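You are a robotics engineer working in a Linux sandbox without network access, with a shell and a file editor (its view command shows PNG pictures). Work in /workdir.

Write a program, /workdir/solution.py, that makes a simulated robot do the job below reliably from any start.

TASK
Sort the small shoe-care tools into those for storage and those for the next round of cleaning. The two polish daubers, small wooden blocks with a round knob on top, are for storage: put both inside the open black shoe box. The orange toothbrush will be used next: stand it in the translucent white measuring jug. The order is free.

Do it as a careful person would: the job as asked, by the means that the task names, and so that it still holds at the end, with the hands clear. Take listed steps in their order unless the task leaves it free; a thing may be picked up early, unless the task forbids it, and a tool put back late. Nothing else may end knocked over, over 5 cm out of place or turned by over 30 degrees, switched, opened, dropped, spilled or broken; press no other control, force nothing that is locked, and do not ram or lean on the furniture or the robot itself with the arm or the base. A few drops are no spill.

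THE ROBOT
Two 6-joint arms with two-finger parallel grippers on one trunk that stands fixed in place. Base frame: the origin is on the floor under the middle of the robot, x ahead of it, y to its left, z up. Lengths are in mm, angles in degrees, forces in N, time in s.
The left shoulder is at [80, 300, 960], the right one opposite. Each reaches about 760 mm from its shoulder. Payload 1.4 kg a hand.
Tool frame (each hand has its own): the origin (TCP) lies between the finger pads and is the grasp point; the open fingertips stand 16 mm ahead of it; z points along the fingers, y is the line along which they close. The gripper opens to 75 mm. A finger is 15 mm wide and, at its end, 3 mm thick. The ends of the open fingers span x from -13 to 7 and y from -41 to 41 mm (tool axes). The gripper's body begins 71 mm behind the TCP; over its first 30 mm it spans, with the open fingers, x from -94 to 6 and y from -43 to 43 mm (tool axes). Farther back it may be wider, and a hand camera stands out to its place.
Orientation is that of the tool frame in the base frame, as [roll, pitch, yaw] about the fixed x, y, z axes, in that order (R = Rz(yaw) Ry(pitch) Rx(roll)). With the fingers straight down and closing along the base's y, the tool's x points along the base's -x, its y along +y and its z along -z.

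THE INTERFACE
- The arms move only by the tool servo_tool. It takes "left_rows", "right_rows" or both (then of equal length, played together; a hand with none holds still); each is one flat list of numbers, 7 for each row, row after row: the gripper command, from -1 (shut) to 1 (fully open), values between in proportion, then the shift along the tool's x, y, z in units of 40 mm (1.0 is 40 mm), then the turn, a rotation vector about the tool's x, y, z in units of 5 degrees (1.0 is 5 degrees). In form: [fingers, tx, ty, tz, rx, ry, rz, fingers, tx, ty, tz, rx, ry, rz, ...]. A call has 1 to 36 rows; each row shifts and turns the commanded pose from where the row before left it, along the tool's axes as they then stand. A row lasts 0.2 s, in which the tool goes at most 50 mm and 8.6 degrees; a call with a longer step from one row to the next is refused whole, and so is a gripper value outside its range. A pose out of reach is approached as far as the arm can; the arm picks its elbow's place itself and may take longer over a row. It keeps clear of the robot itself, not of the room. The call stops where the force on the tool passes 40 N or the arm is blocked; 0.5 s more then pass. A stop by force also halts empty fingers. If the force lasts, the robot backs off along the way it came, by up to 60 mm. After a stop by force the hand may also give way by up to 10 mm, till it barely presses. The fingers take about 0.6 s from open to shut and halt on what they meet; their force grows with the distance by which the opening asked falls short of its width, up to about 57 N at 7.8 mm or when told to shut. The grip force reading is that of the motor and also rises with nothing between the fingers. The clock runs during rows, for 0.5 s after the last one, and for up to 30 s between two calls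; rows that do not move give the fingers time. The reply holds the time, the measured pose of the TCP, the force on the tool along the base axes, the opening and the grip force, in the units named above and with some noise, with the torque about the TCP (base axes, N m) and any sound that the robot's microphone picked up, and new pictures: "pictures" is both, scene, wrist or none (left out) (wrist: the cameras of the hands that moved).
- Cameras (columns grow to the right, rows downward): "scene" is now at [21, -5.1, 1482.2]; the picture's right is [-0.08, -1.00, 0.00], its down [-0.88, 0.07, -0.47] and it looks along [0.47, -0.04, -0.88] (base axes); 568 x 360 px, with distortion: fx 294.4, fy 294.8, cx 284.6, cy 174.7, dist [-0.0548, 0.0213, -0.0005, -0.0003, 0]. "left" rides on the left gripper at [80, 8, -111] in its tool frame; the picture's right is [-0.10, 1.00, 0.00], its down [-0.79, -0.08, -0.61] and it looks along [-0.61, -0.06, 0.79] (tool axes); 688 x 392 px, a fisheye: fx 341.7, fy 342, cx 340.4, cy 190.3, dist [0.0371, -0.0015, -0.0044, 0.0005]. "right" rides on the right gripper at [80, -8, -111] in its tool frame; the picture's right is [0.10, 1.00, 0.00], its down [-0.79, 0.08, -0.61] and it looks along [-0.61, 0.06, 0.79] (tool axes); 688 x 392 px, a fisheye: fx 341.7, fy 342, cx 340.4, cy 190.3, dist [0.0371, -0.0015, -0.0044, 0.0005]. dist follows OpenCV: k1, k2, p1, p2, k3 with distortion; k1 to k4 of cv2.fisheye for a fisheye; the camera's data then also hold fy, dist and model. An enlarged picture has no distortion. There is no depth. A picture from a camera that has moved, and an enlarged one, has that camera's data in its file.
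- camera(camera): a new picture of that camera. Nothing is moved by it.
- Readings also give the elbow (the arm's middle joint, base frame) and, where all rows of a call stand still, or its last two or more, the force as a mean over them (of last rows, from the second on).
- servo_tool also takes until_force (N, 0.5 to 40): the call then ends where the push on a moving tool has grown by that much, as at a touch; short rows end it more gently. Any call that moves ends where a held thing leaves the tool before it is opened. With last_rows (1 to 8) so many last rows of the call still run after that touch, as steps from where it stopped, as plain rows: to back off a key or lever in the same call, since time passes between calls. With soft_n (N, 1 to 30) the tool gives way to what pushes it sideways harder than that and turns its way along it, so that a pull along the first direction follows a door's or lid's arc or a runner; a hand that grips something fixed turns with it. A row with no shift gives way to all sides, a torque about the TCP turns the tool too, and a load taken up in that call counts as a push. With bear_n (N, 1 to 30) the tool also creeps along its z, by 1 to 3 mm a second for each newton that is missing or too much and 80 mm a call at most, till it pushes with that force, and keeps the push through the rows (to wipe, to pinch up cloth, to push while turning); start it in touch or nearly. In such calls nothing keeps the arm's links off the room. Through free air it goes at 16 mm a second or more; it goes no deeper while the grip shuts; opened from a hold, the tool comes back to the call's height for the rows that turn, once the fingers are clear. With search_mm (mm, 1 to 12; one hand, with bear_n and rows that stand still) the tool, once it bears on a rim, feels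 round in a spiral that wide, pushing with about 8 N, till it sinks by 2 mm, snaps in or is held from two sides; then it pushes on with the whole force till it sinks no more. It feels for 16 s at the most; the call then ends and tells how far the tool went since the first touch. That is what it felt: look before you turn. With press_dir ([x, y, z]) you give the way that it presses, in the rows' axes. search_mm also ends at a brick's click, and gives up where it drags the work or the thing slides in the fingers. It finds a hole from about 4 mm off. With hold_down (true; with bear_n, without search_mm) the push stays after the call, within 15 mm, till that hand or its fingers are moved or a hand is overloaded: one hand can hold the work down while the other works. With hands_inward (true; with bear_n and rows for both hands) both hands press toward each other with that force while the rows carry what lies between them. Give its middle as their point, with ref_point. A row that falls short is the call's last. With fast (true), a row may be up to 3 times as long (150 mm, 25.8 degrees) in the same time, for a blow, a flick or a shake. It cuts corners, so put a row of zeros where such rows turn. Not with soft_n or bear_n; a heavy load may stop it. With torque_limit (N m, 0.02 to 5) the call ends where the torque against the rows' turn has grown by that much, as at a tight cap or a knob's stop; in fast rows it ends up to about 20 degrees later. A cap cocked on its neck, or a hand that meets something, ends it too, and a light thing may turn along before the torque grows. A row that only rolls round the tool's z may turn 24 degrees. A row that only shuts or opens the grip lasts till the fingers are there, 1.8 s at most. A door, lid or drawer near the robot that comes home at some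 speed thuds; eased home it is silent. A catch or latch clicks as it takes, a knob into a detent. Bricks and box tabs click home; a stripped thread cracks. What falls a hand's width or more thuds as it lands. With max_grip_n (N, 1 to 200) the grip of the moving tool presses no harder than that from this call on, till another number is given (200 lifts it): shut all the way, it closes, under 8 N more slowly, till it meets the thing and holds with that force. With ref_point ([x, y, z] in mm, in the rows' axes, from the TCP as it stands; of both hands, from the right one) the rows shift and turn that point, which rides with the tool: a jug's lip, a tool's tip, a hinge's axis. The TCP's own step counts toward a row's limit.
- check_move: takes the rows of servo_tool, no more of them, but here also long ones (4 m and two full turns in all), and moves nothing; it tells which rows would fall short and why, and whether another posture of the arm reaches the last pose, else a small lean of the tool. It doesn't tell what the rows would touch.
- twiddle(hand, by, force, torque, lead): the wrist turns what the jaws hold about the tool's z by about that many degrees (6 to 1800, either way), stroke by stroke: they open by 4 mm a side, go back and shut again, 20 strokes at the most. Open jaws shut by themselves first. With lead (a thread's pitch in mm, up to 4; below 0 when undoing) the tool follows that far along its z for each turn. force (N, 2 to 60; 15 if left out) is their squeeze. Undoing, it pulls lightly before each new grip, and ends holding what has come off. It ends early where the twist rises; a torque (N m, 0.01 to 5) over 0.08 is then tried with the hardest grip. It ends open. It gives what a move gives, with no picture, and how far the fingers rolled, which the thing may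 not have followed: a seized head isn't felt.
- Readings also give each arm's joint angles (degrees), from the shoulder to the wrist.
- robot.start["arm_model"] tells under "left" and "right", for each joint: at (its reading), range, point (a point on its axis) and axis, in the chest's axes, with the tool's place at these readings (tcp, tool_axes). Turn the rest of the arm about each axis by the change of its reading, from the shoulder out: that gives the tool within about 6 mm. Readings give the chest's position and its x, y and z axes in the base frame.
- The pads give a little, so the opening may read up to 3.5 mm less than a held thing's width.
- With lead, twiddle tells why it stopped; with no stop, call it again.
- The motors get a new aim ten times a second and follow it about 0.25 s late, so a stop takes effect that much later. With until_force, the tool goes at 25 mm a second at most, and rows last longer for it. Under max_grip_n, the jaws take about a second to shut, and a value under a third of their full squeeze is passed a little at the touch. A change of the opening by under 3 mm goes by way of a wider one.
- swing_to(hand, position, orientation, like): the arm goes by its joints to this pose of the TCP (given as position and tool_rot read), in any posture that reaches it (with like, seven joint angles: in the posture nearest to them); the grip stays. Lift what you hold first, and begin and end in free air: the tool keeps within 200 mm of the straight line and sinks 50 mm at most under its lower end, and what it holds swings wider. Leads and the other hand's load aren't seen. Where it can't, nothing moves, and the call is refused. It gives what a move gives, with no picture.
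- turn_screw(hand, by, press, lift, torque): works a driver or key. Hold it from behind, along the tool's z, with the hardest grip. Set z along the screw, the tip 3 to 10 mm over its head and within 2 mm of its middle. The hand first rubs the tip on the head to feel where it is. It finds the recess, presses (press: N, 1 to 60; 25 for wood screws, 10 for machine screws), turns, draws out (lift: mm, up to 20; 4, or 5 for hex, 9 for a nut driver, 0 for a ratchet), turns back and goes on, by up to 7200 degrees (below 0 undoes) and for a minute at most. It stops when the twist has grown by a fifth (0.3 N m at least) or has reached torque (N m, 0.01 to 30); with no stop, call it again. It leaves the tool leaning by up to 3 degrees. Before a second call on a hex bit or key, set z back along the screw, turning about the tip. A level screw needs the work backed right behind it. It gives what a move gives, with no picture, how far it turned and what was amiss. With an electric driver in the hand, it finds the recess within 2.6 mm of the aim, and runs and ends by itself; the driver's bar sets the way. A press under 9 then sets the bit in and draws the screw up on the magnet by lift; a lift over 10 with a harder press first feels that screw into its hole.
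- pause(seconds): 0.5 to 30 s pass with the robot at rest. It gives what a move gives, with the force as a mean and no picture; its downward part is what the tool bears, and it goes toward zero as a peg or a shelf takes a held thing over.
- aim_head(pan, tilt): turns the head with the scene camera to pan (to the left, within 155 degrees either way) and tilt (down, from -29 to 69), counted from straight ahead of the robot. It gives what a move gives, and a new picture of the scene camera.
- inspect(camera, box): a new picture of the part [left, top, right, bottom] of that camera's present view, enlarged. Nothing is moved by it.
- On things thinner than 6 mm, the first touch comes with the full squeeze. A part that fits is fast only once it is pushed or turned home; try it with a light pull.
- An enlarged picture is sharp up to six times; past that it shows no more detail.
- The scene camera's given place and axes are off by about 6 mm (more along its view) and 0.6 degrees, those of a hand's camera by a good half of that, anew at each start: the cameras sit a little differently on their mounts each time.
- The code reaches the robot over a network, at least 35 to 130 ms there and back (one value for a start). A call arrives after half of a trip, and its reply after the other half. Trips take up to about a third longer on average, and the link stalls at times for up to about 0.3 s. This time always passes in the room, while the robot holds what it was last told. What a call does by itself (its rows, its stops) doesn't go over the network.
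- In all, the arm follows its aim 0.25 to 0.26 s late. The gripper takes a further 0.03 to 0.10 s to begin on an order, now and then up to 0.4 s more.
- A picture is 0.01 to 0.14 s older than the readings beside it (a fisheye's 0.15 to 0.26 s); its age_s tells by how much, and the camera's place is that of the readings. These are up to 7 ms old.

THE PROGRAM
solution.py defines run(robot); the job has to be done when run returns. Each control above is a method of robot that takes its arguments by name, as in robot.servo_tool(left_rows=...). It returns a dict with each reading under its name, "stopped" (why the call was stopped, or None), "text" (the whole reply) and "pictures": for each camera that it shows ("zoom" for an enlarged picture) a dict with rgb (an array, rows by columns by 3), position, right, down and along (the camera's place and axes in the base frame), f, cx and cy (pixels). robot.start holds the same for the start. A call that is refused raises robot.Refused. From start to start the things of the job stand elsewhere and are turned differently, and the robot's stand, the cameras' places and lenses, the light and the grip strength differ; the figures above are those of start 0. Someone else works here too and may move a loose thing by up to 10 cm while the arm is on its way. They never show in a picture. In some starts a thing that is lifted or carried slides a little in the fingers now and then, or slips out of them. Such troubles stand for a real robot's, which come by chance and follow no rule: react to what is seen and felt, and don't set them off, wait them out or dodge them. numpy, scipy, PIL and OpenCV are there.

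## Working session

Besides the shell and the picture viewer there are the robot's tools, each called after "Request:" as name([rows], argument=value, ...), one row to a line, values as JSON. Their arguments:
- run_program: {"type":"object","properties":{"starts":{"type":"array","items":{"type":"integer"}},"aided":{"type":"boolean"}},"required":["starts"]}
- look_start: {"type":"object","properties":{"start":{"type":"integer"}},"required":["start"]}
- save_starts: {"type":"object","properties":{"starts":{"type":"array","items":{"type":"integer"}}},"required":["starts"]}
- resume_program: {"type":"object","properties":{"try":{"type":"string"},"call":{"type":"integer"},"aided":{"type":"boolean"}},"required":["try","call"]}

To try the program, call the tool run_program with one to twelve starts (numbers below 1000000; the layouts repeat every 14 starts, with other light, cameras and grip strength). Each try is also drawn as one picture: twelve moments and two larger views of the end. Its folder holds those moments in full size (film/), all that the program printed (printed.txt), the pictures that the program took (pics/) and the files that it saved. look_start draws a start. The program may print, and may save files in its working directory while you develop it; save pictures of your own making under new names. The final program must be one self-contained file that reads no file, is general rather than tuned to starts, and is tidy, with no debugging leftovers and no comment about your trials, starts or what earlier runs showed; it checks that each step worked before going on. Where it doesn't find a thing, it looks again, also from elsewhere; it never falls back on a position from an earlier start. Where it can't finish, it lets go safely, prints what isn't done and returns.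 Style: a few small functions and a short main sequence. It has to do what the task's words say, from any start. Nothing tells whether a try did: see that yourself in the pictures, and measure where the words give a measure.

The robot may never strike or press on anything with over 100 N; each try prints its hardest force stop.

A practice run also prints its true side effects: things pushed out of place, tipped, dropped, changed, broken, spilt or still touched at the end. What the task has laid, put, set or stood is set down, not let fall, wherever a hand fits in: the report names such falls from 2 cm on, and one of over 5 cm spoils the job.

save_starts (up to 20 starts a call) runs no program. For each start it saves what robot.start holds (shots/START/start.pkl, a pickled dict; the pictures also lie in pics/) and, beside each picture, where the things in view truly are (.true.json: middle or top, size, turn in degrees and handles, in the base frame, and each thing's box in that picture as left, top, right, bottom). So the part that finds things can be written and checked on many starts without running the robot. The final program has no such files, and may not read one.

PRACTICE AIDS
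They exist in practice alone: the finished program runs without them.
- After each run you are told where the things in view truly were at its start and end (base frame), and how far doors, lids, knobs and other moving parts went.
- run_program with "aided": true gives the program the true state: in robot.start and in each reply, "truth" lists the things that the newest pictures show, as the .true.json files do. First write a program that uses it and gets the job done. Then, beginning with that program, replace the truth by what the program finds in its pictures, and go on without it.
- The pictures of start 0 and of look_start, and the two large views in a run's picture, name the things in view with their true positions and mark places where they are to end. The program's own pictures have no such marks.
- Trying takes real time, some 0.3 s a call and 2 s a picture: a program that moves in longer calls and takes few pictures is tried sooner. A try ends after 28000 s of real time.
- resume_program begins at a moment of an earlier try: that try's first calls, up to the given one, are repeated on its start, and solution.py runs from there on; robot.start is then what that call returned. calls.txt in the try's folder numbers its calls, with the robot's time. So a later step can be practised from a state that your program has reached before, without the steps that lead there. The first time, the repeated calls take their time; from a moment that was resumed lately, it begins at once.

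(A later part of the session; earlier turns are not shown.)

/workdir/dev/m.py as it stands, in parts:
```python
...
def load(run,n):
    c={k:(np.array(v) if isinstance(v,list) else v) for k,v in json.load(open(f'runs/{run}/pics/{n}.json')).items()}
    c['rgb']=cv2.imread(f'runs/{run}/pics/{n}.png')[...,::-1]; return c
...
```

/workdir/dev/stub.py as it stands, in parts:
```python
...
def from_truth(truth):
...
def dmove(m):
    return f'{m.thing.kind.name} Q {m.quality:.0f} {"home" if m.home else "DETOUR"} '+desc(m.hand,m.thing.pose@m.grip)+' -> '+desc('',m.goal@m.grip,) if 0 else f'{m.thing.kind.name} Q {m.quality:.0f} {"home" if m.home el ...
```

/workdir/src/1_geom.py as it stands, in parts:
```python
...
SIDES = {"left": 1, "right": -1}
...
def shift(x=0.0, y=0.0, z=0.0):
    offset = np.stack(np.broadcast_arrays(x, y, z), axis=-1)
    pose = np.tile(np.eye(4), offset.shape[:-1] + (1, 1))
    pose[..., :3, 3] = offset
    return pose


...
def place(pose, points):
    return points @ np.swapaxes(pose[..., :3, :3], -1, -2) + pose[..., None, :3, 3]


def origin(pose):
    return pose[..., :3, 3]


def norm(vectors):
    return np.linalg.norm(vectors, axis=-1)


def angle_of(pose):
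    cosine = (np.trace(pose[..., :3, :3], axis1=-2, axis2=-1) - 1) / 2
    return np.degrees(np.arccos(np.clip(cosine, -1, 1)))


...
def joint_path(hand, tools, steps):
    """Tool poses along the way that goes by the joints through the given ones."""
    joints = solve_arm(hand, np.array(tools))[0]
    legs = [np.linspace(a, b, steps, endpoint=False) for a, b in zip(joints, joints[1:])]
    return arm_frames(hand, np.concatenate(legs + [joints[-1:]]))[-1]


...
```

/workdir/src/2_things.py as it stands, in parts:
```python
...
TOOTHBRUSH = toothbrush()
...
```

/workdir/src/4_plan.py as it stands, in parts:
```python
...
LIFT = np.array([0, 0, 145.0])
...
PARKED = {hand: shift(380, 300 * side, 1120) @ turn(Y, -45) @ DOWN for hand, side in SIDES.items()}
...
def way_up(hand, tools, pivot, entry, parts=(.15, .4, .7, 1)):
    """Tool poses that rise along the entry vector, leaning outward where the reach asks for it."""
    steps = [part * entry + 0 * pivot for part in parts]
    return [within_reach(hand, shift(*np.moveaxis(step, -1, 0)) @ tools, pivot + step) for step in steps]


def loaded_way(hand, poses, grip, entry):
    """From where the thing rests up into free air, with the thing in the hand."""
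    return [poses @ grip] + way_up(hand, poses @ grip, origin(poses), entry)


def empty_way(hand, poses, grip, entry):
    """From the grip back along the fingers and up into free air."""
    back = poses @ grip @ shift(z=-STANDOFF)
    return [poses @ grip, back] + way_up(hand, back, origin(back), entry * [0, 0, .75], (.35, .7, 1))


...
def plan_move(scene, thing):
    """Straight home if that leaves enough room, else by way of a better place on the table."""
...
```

```bash
cd /workdir; cat > src/5_hand.py <<'E'
# ---------------------------------------------------------------- moving a hand

FULL_GAP = 75.0


class Hand:
    """One arm: its last reading and the opening that its fingers are told to keep."""

    def __init__(self, robot, name):
        self.robot, self.name = robot, name
        self.reading = robot.start
        self.opening = FULL_GAP

    @property
    def tool(self):
        pose = shift(*self.reading[self.name + "_position"])
        pose[:3, :3] = Rotation.from_euler("xyz", self.reading[self.name + "_tool_rot"], degrees=True).as_matrix()
        return pose

    @property
    def gap(self):
        return self.reading[self.name + "_finger_gap"]

    def play(self, tools, **options):
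        """Send the steps between tool poses as rows; False if the robot stopped on the way."""
        steps = np.linalg.inv(tools[:-1]) @ tools[1:]
        turns = Rotation.from_matrix(steps[:, :3, :3]).as_rotvec(degrees=True)
        rows = np.c_[np.full(len(steps), 2 * self.opening / FULL_GAP - 1), origin(steps) / 40, turns / 5]
        for first in range(0, len(rows), 36):
            options[self.name + "_rows"] = rows[first:first + 36].ravel().tolist()
            self.reading = self.robot.servo_tool(**options)
            if self.reading["stopped"]:
                return False
        return True

    def follow(self, tools, step=32.0, **options):
        """Go by the joints through the tool poses, starting and ending gently."""
        dense = joint_path(self.name, [self.tool] + list(tools), 60)
        steps = np.linalg.inv(dense[:-1]) @ dense[1:]
        length = np.r_[0, np.cumsum(np.maximum(norm(origin(steps)), 5 * angle_of(steps)) + 1e-6)]
        count = int(length[-1] / step) + 2
        speeds = np.minimum(np.minimum(np.arange(count) + 1, count - np.arange(count)), 2)
        picks = np.searchsorted(length, np.cumsum(speeds) / speeds.sum() * length[-1] - 1e-7)
        return self.play(np.array([self.tool, *dense[picks[:-1]], tools[-1]]), **options)

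    def settle(self, tool, within=2.5):
        """Make up for the lag of the soft joints; tells whether the hand has got to the pose."""
        for _ in range(4):
            if norm(origin(self.tool) - origin(tool)) < within:
                break
            if not self.follow([tool], step=10):
                break
        return norm(origin(self.tool) - origin(tool)) < 4 * within

    def set_fingers(self, opening):
        self.opening = opening
        self.play(np.array([np.eye(4)] * 2))
        self.play(np.array([np.eye(4)] * 3))

    def touch_down(self, depth, force):
        """Sink slowly until the hand or its load meets something, by the depth at most."""
        start = self.tool
        tools = shift(z=-np.linspace(0, depth, int(depth / 2) + 1)) @ start
        self.play(tools, until_force=force)
        return start[2, 3] - self.tool[2, 3]


E
cat > dev/e3.py <<'E'
import pickle
LOG=[]
_play=Hand.play
def play(self,tools,**o):
    ok=_play(self,tools,**o); r=self.reading; h=self.name
    print('   ',h[0],r['time_s'],len(tools)-1,'p',origin(self.tool),'err',origin(self.tool)-origin(tools[-1]) if not np.allclose(tools[-1],np.eye(4)) else '','F',r[h+'_ft_force'],'gap',self.gap,r[h+'_grasp_force'],r['stopped'] or '', [l for l in r['text'].split('\n') if 'sound' in l or 'short' in l or 'hear' in l] or '')
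    return ok
Hand.play=play
def zoom_at(robot,cam,P,half):
    d=P-cam['position']; z=d@cam['along']; u=cam['cx']+cam['f']*(d@cam['right'])/z; v=cam['cy']+cam['f']*(d@cam['down'])/z; w=half*cam['f']/z
    return robot.inspect(camera='scene',box=[int(max(u-w,0)),int(max(v-w*.63,0)),int(min(u+w,568)),int(min(v+w*.63,360))])
def snap(robot,label,hand=None,P=None,half=150,**kw):
    e=dict(label=label,**kw)
    if hand is not None:
        r=robot.camera(camera=hand.name); e['wrist']=r['pictures'][hand.name]; e['tool']=hand.tool; e['hand']=hand.name; e['gap']=hand.gap; e['truth']=r.get('truth')
    if P is not None:
        r=zoom_at(robot,CAM[0],P,half); e['zoom']=r['pictures']['zoom']; e['truth']=r.get('truth')
    LOG.append(e); pickle.dump(LOG,open('log.pkl','wb')); return e
CAM=[]
def run(robot):
    hands={n:Hand(robot,n) for n in SIDES}
    for h in hands.values():
        h.follow(way_up(h.name,h.tool,origin(h.tool),110*Z)+[PARKED[h.name]])
    r=robot.aim_head(pan=0,tilt=52); CAM.append(r['pictures']['scene'])
    for k in range(8):
        r=robot.camera(camera='scene')
        snap(robot,'overview',None,np.array([600,40,800.]),520)
        sc=from_truth(r['truth'])
        if not sc.loose: break
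        th=min(sc.loose,key=lambda t:(t.kind is TOOTHBRUSH,t.pose[0,3]))
        m=plan_move(sc,th)
        if not m: print('no plan'); break
        print(dmove(m))
        h=hands[m.hand]; brush=th.kind is TOOTHBRUSH
        kw=dict(kind=th.kind.name,pose=th.pose,grip=m.grip,goal=m.goal)
        way=empty_way(m.hand,th.pose,m.grip,LIFT)
        h.opening=th.kind.gap
        h.follow([way[-1]]); h.settle(way[-1],6)
        snap(robot,'top',h,np.array([600,40,800.]),520,**kw)
        h.follow(way[-2:0:-1],step=20); h.settle(way[1])
        e=snap(robot,'hover',h,np.array([600,40,800.]),520,**kw)
        now=min([t for t in from_truth(e['truth']).loose if t.kind is th.kind],key=lambda t:norm(origin(t.pose)-origin(th.pose)),default=th)
        if norm(origin(now.pose)-origin(th.pose))>5:
            print('MOVED',origin(now.pose)); h.follow(way[2:]+[PARKED[m.hand]]); continue
        if brush:
            t=shift(z=14)@way[0]; h.follow([t],step=10); h.settle(t)
            print('sank',h.touch_down(30,5))
        else:
            h.follow([way[0]],step=10); h.settle(way[0])
        snap(robot,'at',h,**kw)
        h.set_fingers(0)
        up=loaded_way(m.hand,th.pose,m.grip,LIFT)
        h.follow(up[1:],step=20)
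        snap(robot,'lifted',h,origin(h.tool),200,**kw)
        down=loaded_way(m.hand,m.goal,m.grip,m.entry)
        h.follow([down[-1]]); h.settle(down[-1],4)
        e=snap(robot,'above',h,origin(h.tool)-80*Z,260,**kw)
        print([(t['name'],t['centre'],t.get('tilt')) for t in e['truth'] if t['name'][-5:]==th.kind.name[-5:]], 'expected',place(h.tool@np.linalg.inv(m.grip),np.array([[95,0,8] if brush else [0,0,40.]])))
        t=shift(z=12)@down[0]
        h.follow(down[-2:1:-1]+[t],step=15); h.settle(t)
        print('sank',h.touch_down(26,5))
        e=snap(robot,'down',h,origin(h.tool)-40*Z,200,**kw)
        print([(t['name'],t['centre'],t.get('tilt')) for t in e['truth'] if t['name'][-5:]==th.kind.name[-5:]], 'expected',place(h.tool@np.linalg.inv(m.grip),np.array([[95,0,8] if brush else [0,0,40.]])))
        h.set_fingers(th.kind.gap)
        way=empty_way(m.hand,m.goal,m.grip,m.entry)
        h.follow(way[1:2],step=12)
        snap(robot,'released',h,**kw)
        h.follow(way[2:]+[PARKED[m.hand]])
E
cat > dev/build.sh <<'E'
#!/bin/bash
cd /workdir
cat "$@" > solution.py; python3 -m py_compile solution.py
E
chmod +x dev/build.sh; dev/build.sh src/1_geom.py src/2_things.py src/4_plan.py src/5_hand.py dev/stub.py dev/e3.py
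```

```text
(no output)
```

Request:
run_program(starts=[1,4], aided=true)

```text
start 1: the program ran to its end; ended at 122 s after 104 calls; force stops 0; side effects: none; picture: runs/004_start1/film.png
truly, at the start (base frame, mm): black polish dauber middle [475.0, 112.0, 790.0], turned -171.0 degrees; shoe box middle [528.0, 371.0, 808.0], turned 80.0 degrees; brown polish dauber middle [626.0, 121.0, 790.0], turned -107.0 degrees; toothbrush middle [528.0, -21.0, 758.0], turned -174.0 degrees; measuring jug middle [540.0, -249.0, 822.0], turned 179.0 degrees; wooden shoe brush middle [765.0, -235.0, 767.0], turned -32.0 degrees; scrubber handle middle [761.0, -71.0, 803.0], turned to 14.9 degrees (shut 0.0, open 80.0); front box flap middle [730.0, 585.0, 954.0], turned to 0.1 degrees (shut -245.0, open 0.0)
truly, at the end (base frame, mm): black polish dauber middle [507.0, 375.0, 794.0], turned -70.0 degrees; shoe box middle [528.0, 371.0, 808.0], turned 80.0 degrees; brown polish dauber middle [542.0, 448.0, 794.0], turned -55.0 degrees; toothbrush middle [553.0, -233.0, 839.0], turned 73.0 degrees; measuring jug middle [540.0, -249.0, 822.0], turned 179.0 degrees
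truly, parts that move: scrubber handle turns from 0 (shut) to 80 (open) degrees: 14.9 at the start, 14.9 to 14.9 on the way, 14.9 at the end; front box flap turns from -245 (shut) to 0 (open) degrees: 0.1 at the start, 0.1 to 0.1 on the way, 0.1 at the end; right box flap turns from -255 (shut) to 0 (open) degrees: 0.1 at the start, 0.1 to 0.1 on the way, 0.1 at the end
[-0.6 -0.1  3.9] F [2.8, 0.5, 2.7] gap 50.2 0.0  
toothbrush Q 15 home right p[477. -26. 765.] tilt 48 az 6 yz 0 sp 160 ->  p[ 561. -226.  893.] tilt 16 az 74 yz -0 sp 32
    r 87.6 13 p [435.  -30.2 918. ] err [-0.9  0.5  7.4] F [0.1, -0.9, 1.6] gap 35.8 0.0  
    r 88.6 2 p [436.6 -29.4 909.9] err [ 0.7  1.3 -0.7] F [-0.8, -0.1, 2.3] gap 35.8 0.0  
    r 90.8 7 p [436.7 -29.7 800.3] err [ 0.8  1.  -1.5] F [0.6, 1.3, 4.6] gap 35.8 0.1  
    r 92.8 6 p [471.4 -30.8 775.6] err [-5.2 -4.4 -3.4] F [-3.7, -2.9, 1.2] gap 35.8 0.0  
    r 93.8 2 p [478.3 -26.  780. ] err [1.7 0.4 1. ] F [-4.9, -3.6, 2.8] gap 35.8 0.0  
    r 95.6 15 p [478.7 -25.  774.3] err [ 0.4  1.  24.3] F [-0.9, -0.9, 0.8] gap 35.8 0.1 stopped in row 6 (right hand): the force on the tool changed by as much as was asked; the commanded pose now lies on the row's line, as far along as the tool got 
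sank 5.7000000000000455
    r 96.7 1 p [478.6 -25.1 774.1] err  F [-1.4, -0.4, 0.4] gap 6.4 58.2  
    r 97.7 2 p [478.6 -25.1 774.1] err  F [-0.7, -0.5, 0.6] gap 6.4 58.5  
    r 99.9 8 p [475.8 -28.4 898.8] err [ -0.8  -2.  -11.2] F [-0.1, 0.5, -2.7] gap 6.4 57.9  
    r 104.7 20 p [ 539.2 -205.8 1074.8] err [-0.1  0.2 10.3] F [-11.7, 0.7, -6.2] gap 6.1 58.3  
    r 106.1 3 p [ 538.9 -205.4 1062.8] err [-0.4  0.6 -1.7] F [5.1, 0.6, 2.6] gap 6.1 57.9  
[('toothbrush', [540.0, -216.0, 1012.0], 68), ('wooden shoe brush', [765.0, -235.0, 767.0], 0)] expected [[ 544.3 -218.9 1012.7]]
    r 109.3 12 p [ 563.9 -224.3  914. ] err [3.2 1.5 9.3] F [0.7, 1.3, 2.1] gap 6.1 57.6  
    r 110.3 2 p [ 558.9 -226.2  900.7] err [-1.8 -0.4 -4. ] F [3.7, 0.3, 1.0] gap 6.1 58.0  
    r 111.3 2 p [ 560.1 -226.2  902.9] err [-0.6 -0.4 -1.8] F [-6.4, 0.2, -1.1] gap 6.1 58.0  
    r 112.5 13 p [ 558.5 -225.9  902.7] err [-1.6  0.3 25.8] F [-6.6, 1.2, -2.3] gap 6.4 58.4 stopped in row 3 (right hand): the force on the tool changed by as much as was asked; the commanded pose now lies on the row's line, as far along as the tool got 
sank 0.1999999999999318
[('toothbrush', [551.0, -238.0, 855.0], 62), ('wooden shoe brush', [765.0, -235.0, 767.0], 0)] expected [[ 553.4 -241.7  853.3]]
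    r 113.6 1 p [ 560.4 -226.5  906.7] err  F [-3.4, -0.1, -0.4] gap 36.2 0.1  
    r 114.6 2 p [ 560.4 -226.5  906.6] err  F [-2.8, 0.7, -0.2] gap 36.2 0.1  
    r 116.2 5 p [ 556.5 -239.3  939.2] err [-0.   1.1 -6.3] F [-4.9, 0.3, -2.1] gap 36.2 0.0  
    r 121.5 23 p [ 378.9 -302.3 1120.3] err [-1.1 -2.3  0.3] F [3.3, -2.2, 5.6] gap 36.2 0.0

start 4: the program ran to its end; ended at 161 s after 124 calls; force stops 0; side effects: none; picture: runs/004_start4/film.png
truly, at the start (base frame, mm): black polish dauber middle [471.0, 78.0, 790.0], turned 126.0 degrees; shoe box middle [473.0, 325.0, 808.0], turned -94.0 degrees; brown polish dauber middle [637.0, 167.0, 790.0], turned -88.0 degrees; toothbrush middle [470.0, -29.0, 758.0], turned 153.0 degrees; measuring jug middle [470.0, -252.0, 822.0], turned 13.0 degrees; front box flap middle [680.0, 535.0, 954.0], turned to 0.1 degrees (shut -245.0, open 0.0); box lid middle [510.0, 670.0, 768.0], turned -90.0 degrees; wooden shoe brush middle [715.0, -285.0, 767.0], turned -32.0 degrees
truly, at the end (base frame, mm): black polish dauber middle [470.0, 324.0, 794.0], turned -3.0 degrees; shoe box middle [473.0, 325.0, 808.0], turned -94.0 degrees; brown polish dauber middle [486.0, 413.0, 794.0], turned 21.0 degrees; toothbrush middle [456.0, -246.0, 846.0], turned 51.0 degrees; measuring jug middle [438.0, -255.0, 822.0], turned 0.0 degrees; front box flap middle [680.0, 535.0, 954.0], turned to 0.1 degrees (shut -245.0, open 0.0)
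truly, parts that move: front box flap turns from -245 (shut) to 0 (open) degrees: 0.1 at the start, 0.1 to 0.1 on the way, 0.1 at the end; scrubber handle turns from 0 (shut) to 80 (open) degrees: 14.9 at the start, 14.9 to 14.9 on the way, 14.9 at the end; right box flap turns from -255 (shut) to 0 (open) degrees: 0.1 at the start, 0.1 to 0.1 on the way, 0.1 at the end
] gap 36.0 0.0  
    r 112.1 2 p [405.9   1.6 815.5] err [-0.8 -1.6 -2. ] F [-4.9, -6.8, 1.8] gap 36.0 0.2  
    r 113.0 2 p [406.1   3.1 815.6] err [-0.6 -0.1 -1.9] F [2.0, 1.0, -0.9] gap 36.0 0.0  
MOVED [ 577.9 -141.6  750. ]
    r 119.8 30 p [ 384.2 -298.  1120.2] err [4.2 2.  0.2] F [2.0, 1.2, 3.1] gap 36.0 0.1  
toothbrush Q 25 home right p[451. -74. 767.] tilt 24 az -28 yz 0 sp 19 ->  p[ 460. -253.  896.] tilt 47 az 28 yz 0 sp 119
    r 128.4 26 p [429.6 -63.3 929.9] err [-1.7  0.4  3.7] F [-5.2, -6.0, -1.9] gap 36.0 0.0  
    r 130.5 7 p [433.2 -61.2 821.2] err [1.9 2.5 3.7] F [-2.5, -2.1, 2.6] gap 36.0 0.0  
    r 131.4 2 p [432.1 -62.8 816.9] err [ 0.8  0.9 -0.6] F [1.7, 2.8, 0.8] gap 36.0 0.1  
    r 133.5 6 p [450.3 -74.6 782.2] err [-0.7 -0.4  1. ] F [-0.2, 0.3, 1.7] gap 36.0 0.1  
    r 136.7 15 p [449.7 -74.1 762.6] err [-0.6  0.5 10.4] F [-0.3, 0.8, 1.2] gap 36.0 0.1 stopped in row 13 (right hand): the force on the tool changed by as much as was asked; the commanded pose now lies on the row's line, as far along as the tool got 
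sank 19.600000000000023
    r 137.9 1 p [449.8 -74.4 762.6] err  F [0.8, 1.0, -0.8] gap 9.8 59.1  
    r 138.9 2 p [449.8 -74.4 762.7] err  F [1.0, 1.2, -0.6] gap 9.8 59.2  
    r 141.2 9 p [449.4 -76.2 904.5] err [-1.6 -2.  -7.7] F [-0.9, -0.5, -2.8] gap 9.8 59.5  
    r 146.6 23 p [ 483.1 -241.2 1062.8] err [-0.2 -0.4 -3.3] F [-1.3, 1.3, -2.5] gap 9.8 59.2  
[('toothbrush', [474.0, -243.0, 1017.0], 78), ('wooden shoe brush', [715.0, -285.0, 767.0], 0)] expected [[ 476.5 -244.4 1013.8]]
    r 149.7 12 p [ 465.4 -250.6  920.2] err [ 5.3  2.5 12.1] F [1.0, 0.9, 1.2] gap 9.8 59.0  
    r 150.8 3 p [ 459.8 -252.4  909. ] err [-0.3  0.7  0.9] F [0.8, 0.8, 2.1] gap 9.8 58.6  
    r 153.7 13 p [ 460.3 -253.2  893.1] err [ 0.5 -0.8 10.1] F [-1.6, 0.2, -1.0] gap 9.8 59.4 stopped in row 11 (right hand): the force on the tool changed by as much as was asked; the commanded pose now lies on the row's line, as far along as the tool got 
sank 15.899999999999977
[('toothbrush', [454.0, -257.0, 848.0], 79), ('wooden shoe brush', [715.0, -285.0, 767.0], 0)] expected [[ 454.7 -256.5  844. ]]
    r 154.9 1 p [ 460.1 -253.2  893. ] err  F [0.2, 0.3, -1.1] gap 35.8 0.2  
    r 155.8 2 p [ 460.1 -253.3  893. ] err  F [0.4, -0.1, -2.1] gap 35.8 0.0  
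    r 157.7 6 p [ 422.2 -272.6  928.2] err [-2.4 -0.6 -5.4] F [-0.1, 0.5, -2.6] gap 35.8 0.0  
    r 160.4 10 p [ 381.8 -300.8 1121.7] err [ 1.8 -0.8  1.7] F [-1.8, -0.2, -5.5] gap 35.8 0.0
```

```bash
cd /workdir; cut -c1-175 runs/004_start4/printed.txt | head -64; python3 - <<'E'
import pickle
for e in pickle.load(open('runs/004_start4/log.pkl','rb'))[-17:]:
    print(e['label'],[(t['name'][-5:],t['centre'],t['yaw']) for t in e['truth'] if t['name'] in('measuring jug','toothbrush')])
E
```

```text
    l 2.8 11 p [ 380.7  300.2 1118.6] err [ 0.7  0.2 -1.4] F [3.9, 0.3, 4.5] gap 75.0 0.0  
    r 5.7 12 p [ 378.4 -299.9 1113.4] err [-1.6  0.1 -6.6] F [-2.7, 1.1, -5.4] gap 75.0 0.0  
dauber Q 28 home left p[477.  83. 812.] tilt 0 az -144 yz 0 sp 16 ->  p[472. 317. 815.] tilt 0 az 86 yz 0 sp 91
    l 15.1 24 p [479.3  84.  982.5] err [1.8 1.3 6.8] F [0.0, 1.4, 0.7] gap 50.0 0.0  
    l 16.0 2 p [478.2  82.8 977.7] err [0.7 0.1 2. ] F [0.9, 0.5, 0.7] gap 50.0 0.0  
    l 18.1 7 p [476.4  81.5 869.7] err [-1.1 -1.2  2.7] F [-0.3, 0.4, 1.0] gap 50.0 0.0  
    l 19.1 2 p [476.3  83.3 863.5] err [-1.2  0.6 -3.5] F [-1.4, 0.4, 1.2] gap 50.0 0.1  
    l 20.1 2 p [476.   82.4 863.9] err [-1.5 -0.3 -3.1] F [-1.0, 0.5, 0.2] gap 50.0 0.1  
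    l 21.1 2 p [477.9  82.9 864.7] err [ 0.4  0.2 -2.3] F [-1.3, 0.0, -0.6] gap 50.0 0.1  
    l 23.2 7 p [479.   81.5 819.1] err [ 1.5 -1.2  7.1] F [0.3, -0.9, 2.0] gap 50.0 0.0  
    l 24.2 2 p [476.6  82.5 809.6] err [-0.9 -0.2 -2.4] F [-7.3, 3.9, 1.0] gap 50.0 0.1  
    l 25.2 2 p [476.5  83.8 809.5] err [-1.   1.1 -2.5] F [-5.3, 2.3, -0.2] gap 50.0 0.0  
    l 26.2 2 p [478.   82.8 812. ] err [0.5 0.1 0. ] F [-4.0, 2.2, -0.2] gap 50.0 0.0  
    l 27.4 1 p [478.2  82.5 812.1] err  F [-1.4, -0.2, 0.4] gap 23.5 59.0  
    l 28.4 2 p [478.2  82.5 812.1] err  F [-0.7, -0.3, 0.5] gap 23.5 59.0  
    l 30.7 9 p [474.7  86.2 946.1] err [  0.1   2.  -11. ] F [-6.3, 3.9, -4.4] gap 23.5 59.2  
    l 39.4 37 p [474.2 316.1 961.7] err [ 1.8 -0.9  1.7] F [5.4, 1.1, 1.4] gap 23.5 59.3  
[('black polish dauber', [474.0, 325.0, 942.0], 2), ('brown polish dauber', [637.0, 167.0, 790.0], 0)] expected [[475.3 323.9 939.7]]
    l 42.1 10 p [473.5 316.6 837.2] err [ 1.1 -0.4 10.2] F [-1.3, -1.4, 2.3] gap 23.5 58.7  
    l 43.3 3 p [469.7 315.7 824. ] err [-2.7 -1.3 -3. ] F [-4.8, -0.1, 1.7] gap 23.5 58.5  
    l 44.2 2 p [472.1 317.4 824.7] err [-0.3  0.4 -2.3] F [-3.2, -1.2, -0.2] gap 23.5 59.0  
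    l 45.4 13 p [472.8 317.  824.7] err [ 0.7 -0.4 26. ] F [-1.4, 0.2, 0.8] gap 23.5 59.3 stopped in row 3 (left hand): the force on the tool changed by as much as was asked; 
sank 0.0
[('black polish dauber', [473.0, 327.0, 806.0], 3), ('brown polish dauber', [637.0, 167.0, 790.0], 0)] expected [[473.3 325.  802.7]]
    l 46.9 1 p [472.7 317.2 824.7] err  F [-2.3, -1.0, -0.2] gap 50.5 0.0  
    l 47.9 2 p [472.8 317.2 824.7] err  F [-3.2, 0.3, 0.7] gap 50.5 0.1  
    l 49.5 5 p [470.4 316.6 860.8] err [-2.  -0.4 -9.2] F [1.7, 0.8, -3.3] gap 50.5 0.0  
    l 54.1 20 p [ 377.7  302.8 1126.1] err [-2.3  2.8  6.1] F [2.8, 0.5, 4.4] gap 50.5 0.1  
dauber Q 21 home left p[633. 169. 809.] tilt 27 az -22 yz 0 sp 11 ->  p[477. 396. 812.] tilt 27 az 77 yz 0 sp 125
    l 59.6 12 p [610.9 177.5 974.2] err [ 1.1 -0.5  7.4] F [-12.1, 3.0, -4.6] gap 50.5 0.1  
    l 60.6 2 p [610.1 177.4 964.7] err [ 0.3 -0.6 -2.1] F [10.1, -2.1, 2.9] gap 50.5 0.1  
    l 62.7 7 p [610.1 177.  862. ] err [ 0.3 -1.   4. ] F [2.0, -0.5, 0.9] gap 50.5 0.1  
    l 63.7 2 p [609.9 177.9 855.2] err [ 0.1 -0.1 -2.8] F [5.8, -0.8, 1.4] gap 50.5 0.0  
    l 64.6 2 p [609.4 177.7 854.8] err [-0.4 -0.3 -3.2] F [1.0, -0.1, 0.3] gap 50.5 0.0  
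    l 65.6 2 p [607.5 178.  851.4] err [-2.3 -0.  -6.6] F [5.8, -0.4, 0.5] gap 50.5 0.0  
    l 66.6 2 p [608.3 177.9 856.3] err [-1.5 -0.1 -1.7] F [-2.9, 0.2, -1.9] gap 50.5 0.1  
    l 68.7 7 p [638.3 169.6 823.2] err [ 5.4  1.  14.2] F [-9.3, 1.7, -0.4] gap 50.5 0.0  
    l 69.8 3 p [634.3 169.  812.4] err [1.4 0.4 3.4] F [-0.3, -0.9, 2.0] gap 50.5 0.1  
    l 70.9 2 p [628.5 170.3 799.7] err [-4.4  1.7 -9.3] F [-9.4, 2.5, -0.1] gap 50.5 0.0  
    l 72.1 3 p [635.  168.  812.3] err [ 2.1 -0.6  3.3] F [-7.7, 2.0, 0.2] gap 50.5 0.0  
    l 73.0 2 p [629.7 169.2 800.3] err [-3.2  0.6 -8.7] F [15.0, -3.6, 0.5] gap 50.5 0.3  
    l 74.1 1 p [630.4 168.9 801.1] err  F [4.0, 0.1, -0.5] gap 22.8 59.5  
    l 75.0 2 p [630.4 168.8 801. ] err  F [3.4, 0.3, -0.9] gap 22.8 59.0  
    l 77.4 9 p [622.7 171.2 943.7] err [-1.3  0.5 -8.9] F [12.0, -1.6, 1.7] gap 22.8 59.5  
    l 81.5 17 p [482.1 392.4 959.1] err [ 4.9 -3.1  2.1] F [-0.5, -2.2, -1.3] gap 22.8 59.1  
    l 82.5 2 p [475.8 394.6 958.9] err [-1.4 -0.9  1.9] F [3.1, -0.4, 0.6] gap 22.8 59.1  
[('black polish dauber', [470.0, 324.0, 794.0], 0), ('brown polish dauber', [480.0, 408.0, 950.0], 3)] expected [[476.8 398.9 939.9]]
    l 85.4 11 p [477.5 397.3 832. ] err [0.3 1.8 8. ] F [2.2, -0.2, 1.4] gap 22.8 59.0  
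    l 86.4 2 p [474.9 396.3 823.1] err [-2.3  0.8 -0.9] F [-0.6, -0.4, 1.3] gap 22.8 58.8  
    l 87.3 2 p [475.2 395.3 821.6] err [-2.  -0.2 -2.4] F [-6.0, -0.3, 1.0] gap 22.8 58.8  
    l 88.3 2 p [476.7 395.6 822.4] err [-0.5  0.1 -1.6] F [-5.6, 0.5, 0.7] gap 22.8 59.8  
    l 91.5 13 p [480.9 396.6 803.1] err [4.2 1.  6.7] F [-1.0, 0.4, 2.0] gap 22.8 59.2  
sank 19.299999999999955
[('black polish dauber', [470.0, 324.0, 794.0], 0), ('brown polish dauber', [486.0, 412.0, 795.0], 3)] expected [[482.1 400.9 784.1]]
    l 92.6 1 p [481.8 397.2 803.1] err  F [-0.1, 0.5, 1.8] gap 49.8 0.0  
    l 93.5 2 p [481.8 397.1 803. ] err  F [0.7, -0.3, 2.0] gap 49.8 0.0  
    l 95.5 7 p [465.8 371.3 845.8] err [ -5.8   0.1 -15.2] F [0.4, -0.1, -2.7] gap 49.8 0.0  
    l 99.8 18 p [ 381.9  299.  1126.7] err [ 1.9 -1.   6.7] F [3.0, 0.7, 1.3] gap 49.8 0.1  
toothbrush Q 25 home right p[427.  -7. 767.] tilt 24 az -27 yz 0 sp 39 ->  p[ 460. -253.  896.] tilt 47 az 28 yz 0 sp 119
    r 108.0 26 p [409.1   0.1 931.2] err [ 2.4 -3.1  5. ] F [-5.2, -10.0, -2.5] gap 36.0 0.0  
    r 109.0 2 p [406.9   3.2 926.1] err [ 0.2 -0.  -0.1] F [-3.4, -5.3, -1.5] gap 36.0 0.0  
    r 111.1 7 p [408.    6.7 821.5] err [1.3 3.5 4. ] F [-1.0, 0.4, 2.7] gap 36.0 0.0  
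    r 112.1 2 p [405.9   1.6 815.5] err [-0.8 -1.6 -2. ] F [-4.9, -6.8, 1.8] gap 36.0 0.2  
    r 113.0 2 p [406.1   3.1 815.6] err [-0.6 -0.1 -1.9] F [2.0, 1.0, -0.9] gap 36.0 0.0  
at [('brush', [470.0, -29.0, 758.0], 153.0), ('g jug', [470.0, -252.0, 822.0], 13.0)]
lifted [('brush', [470.0, -29.0, 758.0], 153.0), ('g jug', [470.0, -252.0, 822.0], 13.0)]
above [('brush', [470.0, -29.0, 758.0], 153.0), ('g jug', [470.0, -252.0, 822.0], 13.0)]
down [('brush', [470.0, -29.0, 758.0], 153.0), ('g jug', [470.0, -252.0, 822.0], 13.0)]
released [('brush', [470.0, -29.0, 758.0], 153.0), ('g jug', [470.0, -252.0, 822.0], 13.0)]
overview [('brush', [470.0, -29.0, 758.0], 153.0), ('g jug', [470.0, -252.0, 822.0], 13.0)]
top [('brush', [470.0, -29.0, 758.0], 153.0), ('g jug', [470.0, -252.0, 822.0], 13.0)]
hover [('brush', [494.0, -97.0, 758.0], 152.0), ('g jug', [470.0, -252.0, 822.0], 13.0)]
overview [('brush', [494.0, -97.0, 758.0], 152.0), ('g jug', [470.0, -252.0, 822.0], 13.0)]
top [('brush', [494.0, -97.0, 758.0], 152.0), ('g jug', [470.0, -252.0, 822.0], 13.0)]
hover [('brush', [494.0, -97.0, 758.0], 152.0), ('g jug', [470.0, -252.0, 822.0], 13.0)]
at [('brush', [494.0, -97.0, 758.0], 152.0), ('g jug', [470.0, -252.0, 822.0], 13.0)]
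lifted [('brush', [494.0, -95.0, 898.0], 150.0), ('g jug', [470.0, -252.0, 822.0], 13.0)]
above [('brush', [474.0, -243.0, 1017.0], 33.0), ('g jug', [437.0, -255.0, 822.0], 0.0)]
down [('brush', [454.0, -257.0, 848.0], 37.0), ('g jug', [438.0, -255.0, 822.0], 0.0)]
released [('brush', [456.0, -246.0, 846.0], 51.0), ('g jug', [438.0, -255.0, 822.0], 0.0)]
overview [('brush', [456.0, -246.0, 846.0], 51.0), ('g jug', [438.0, -255.0, 822.0], 0.0)]
```

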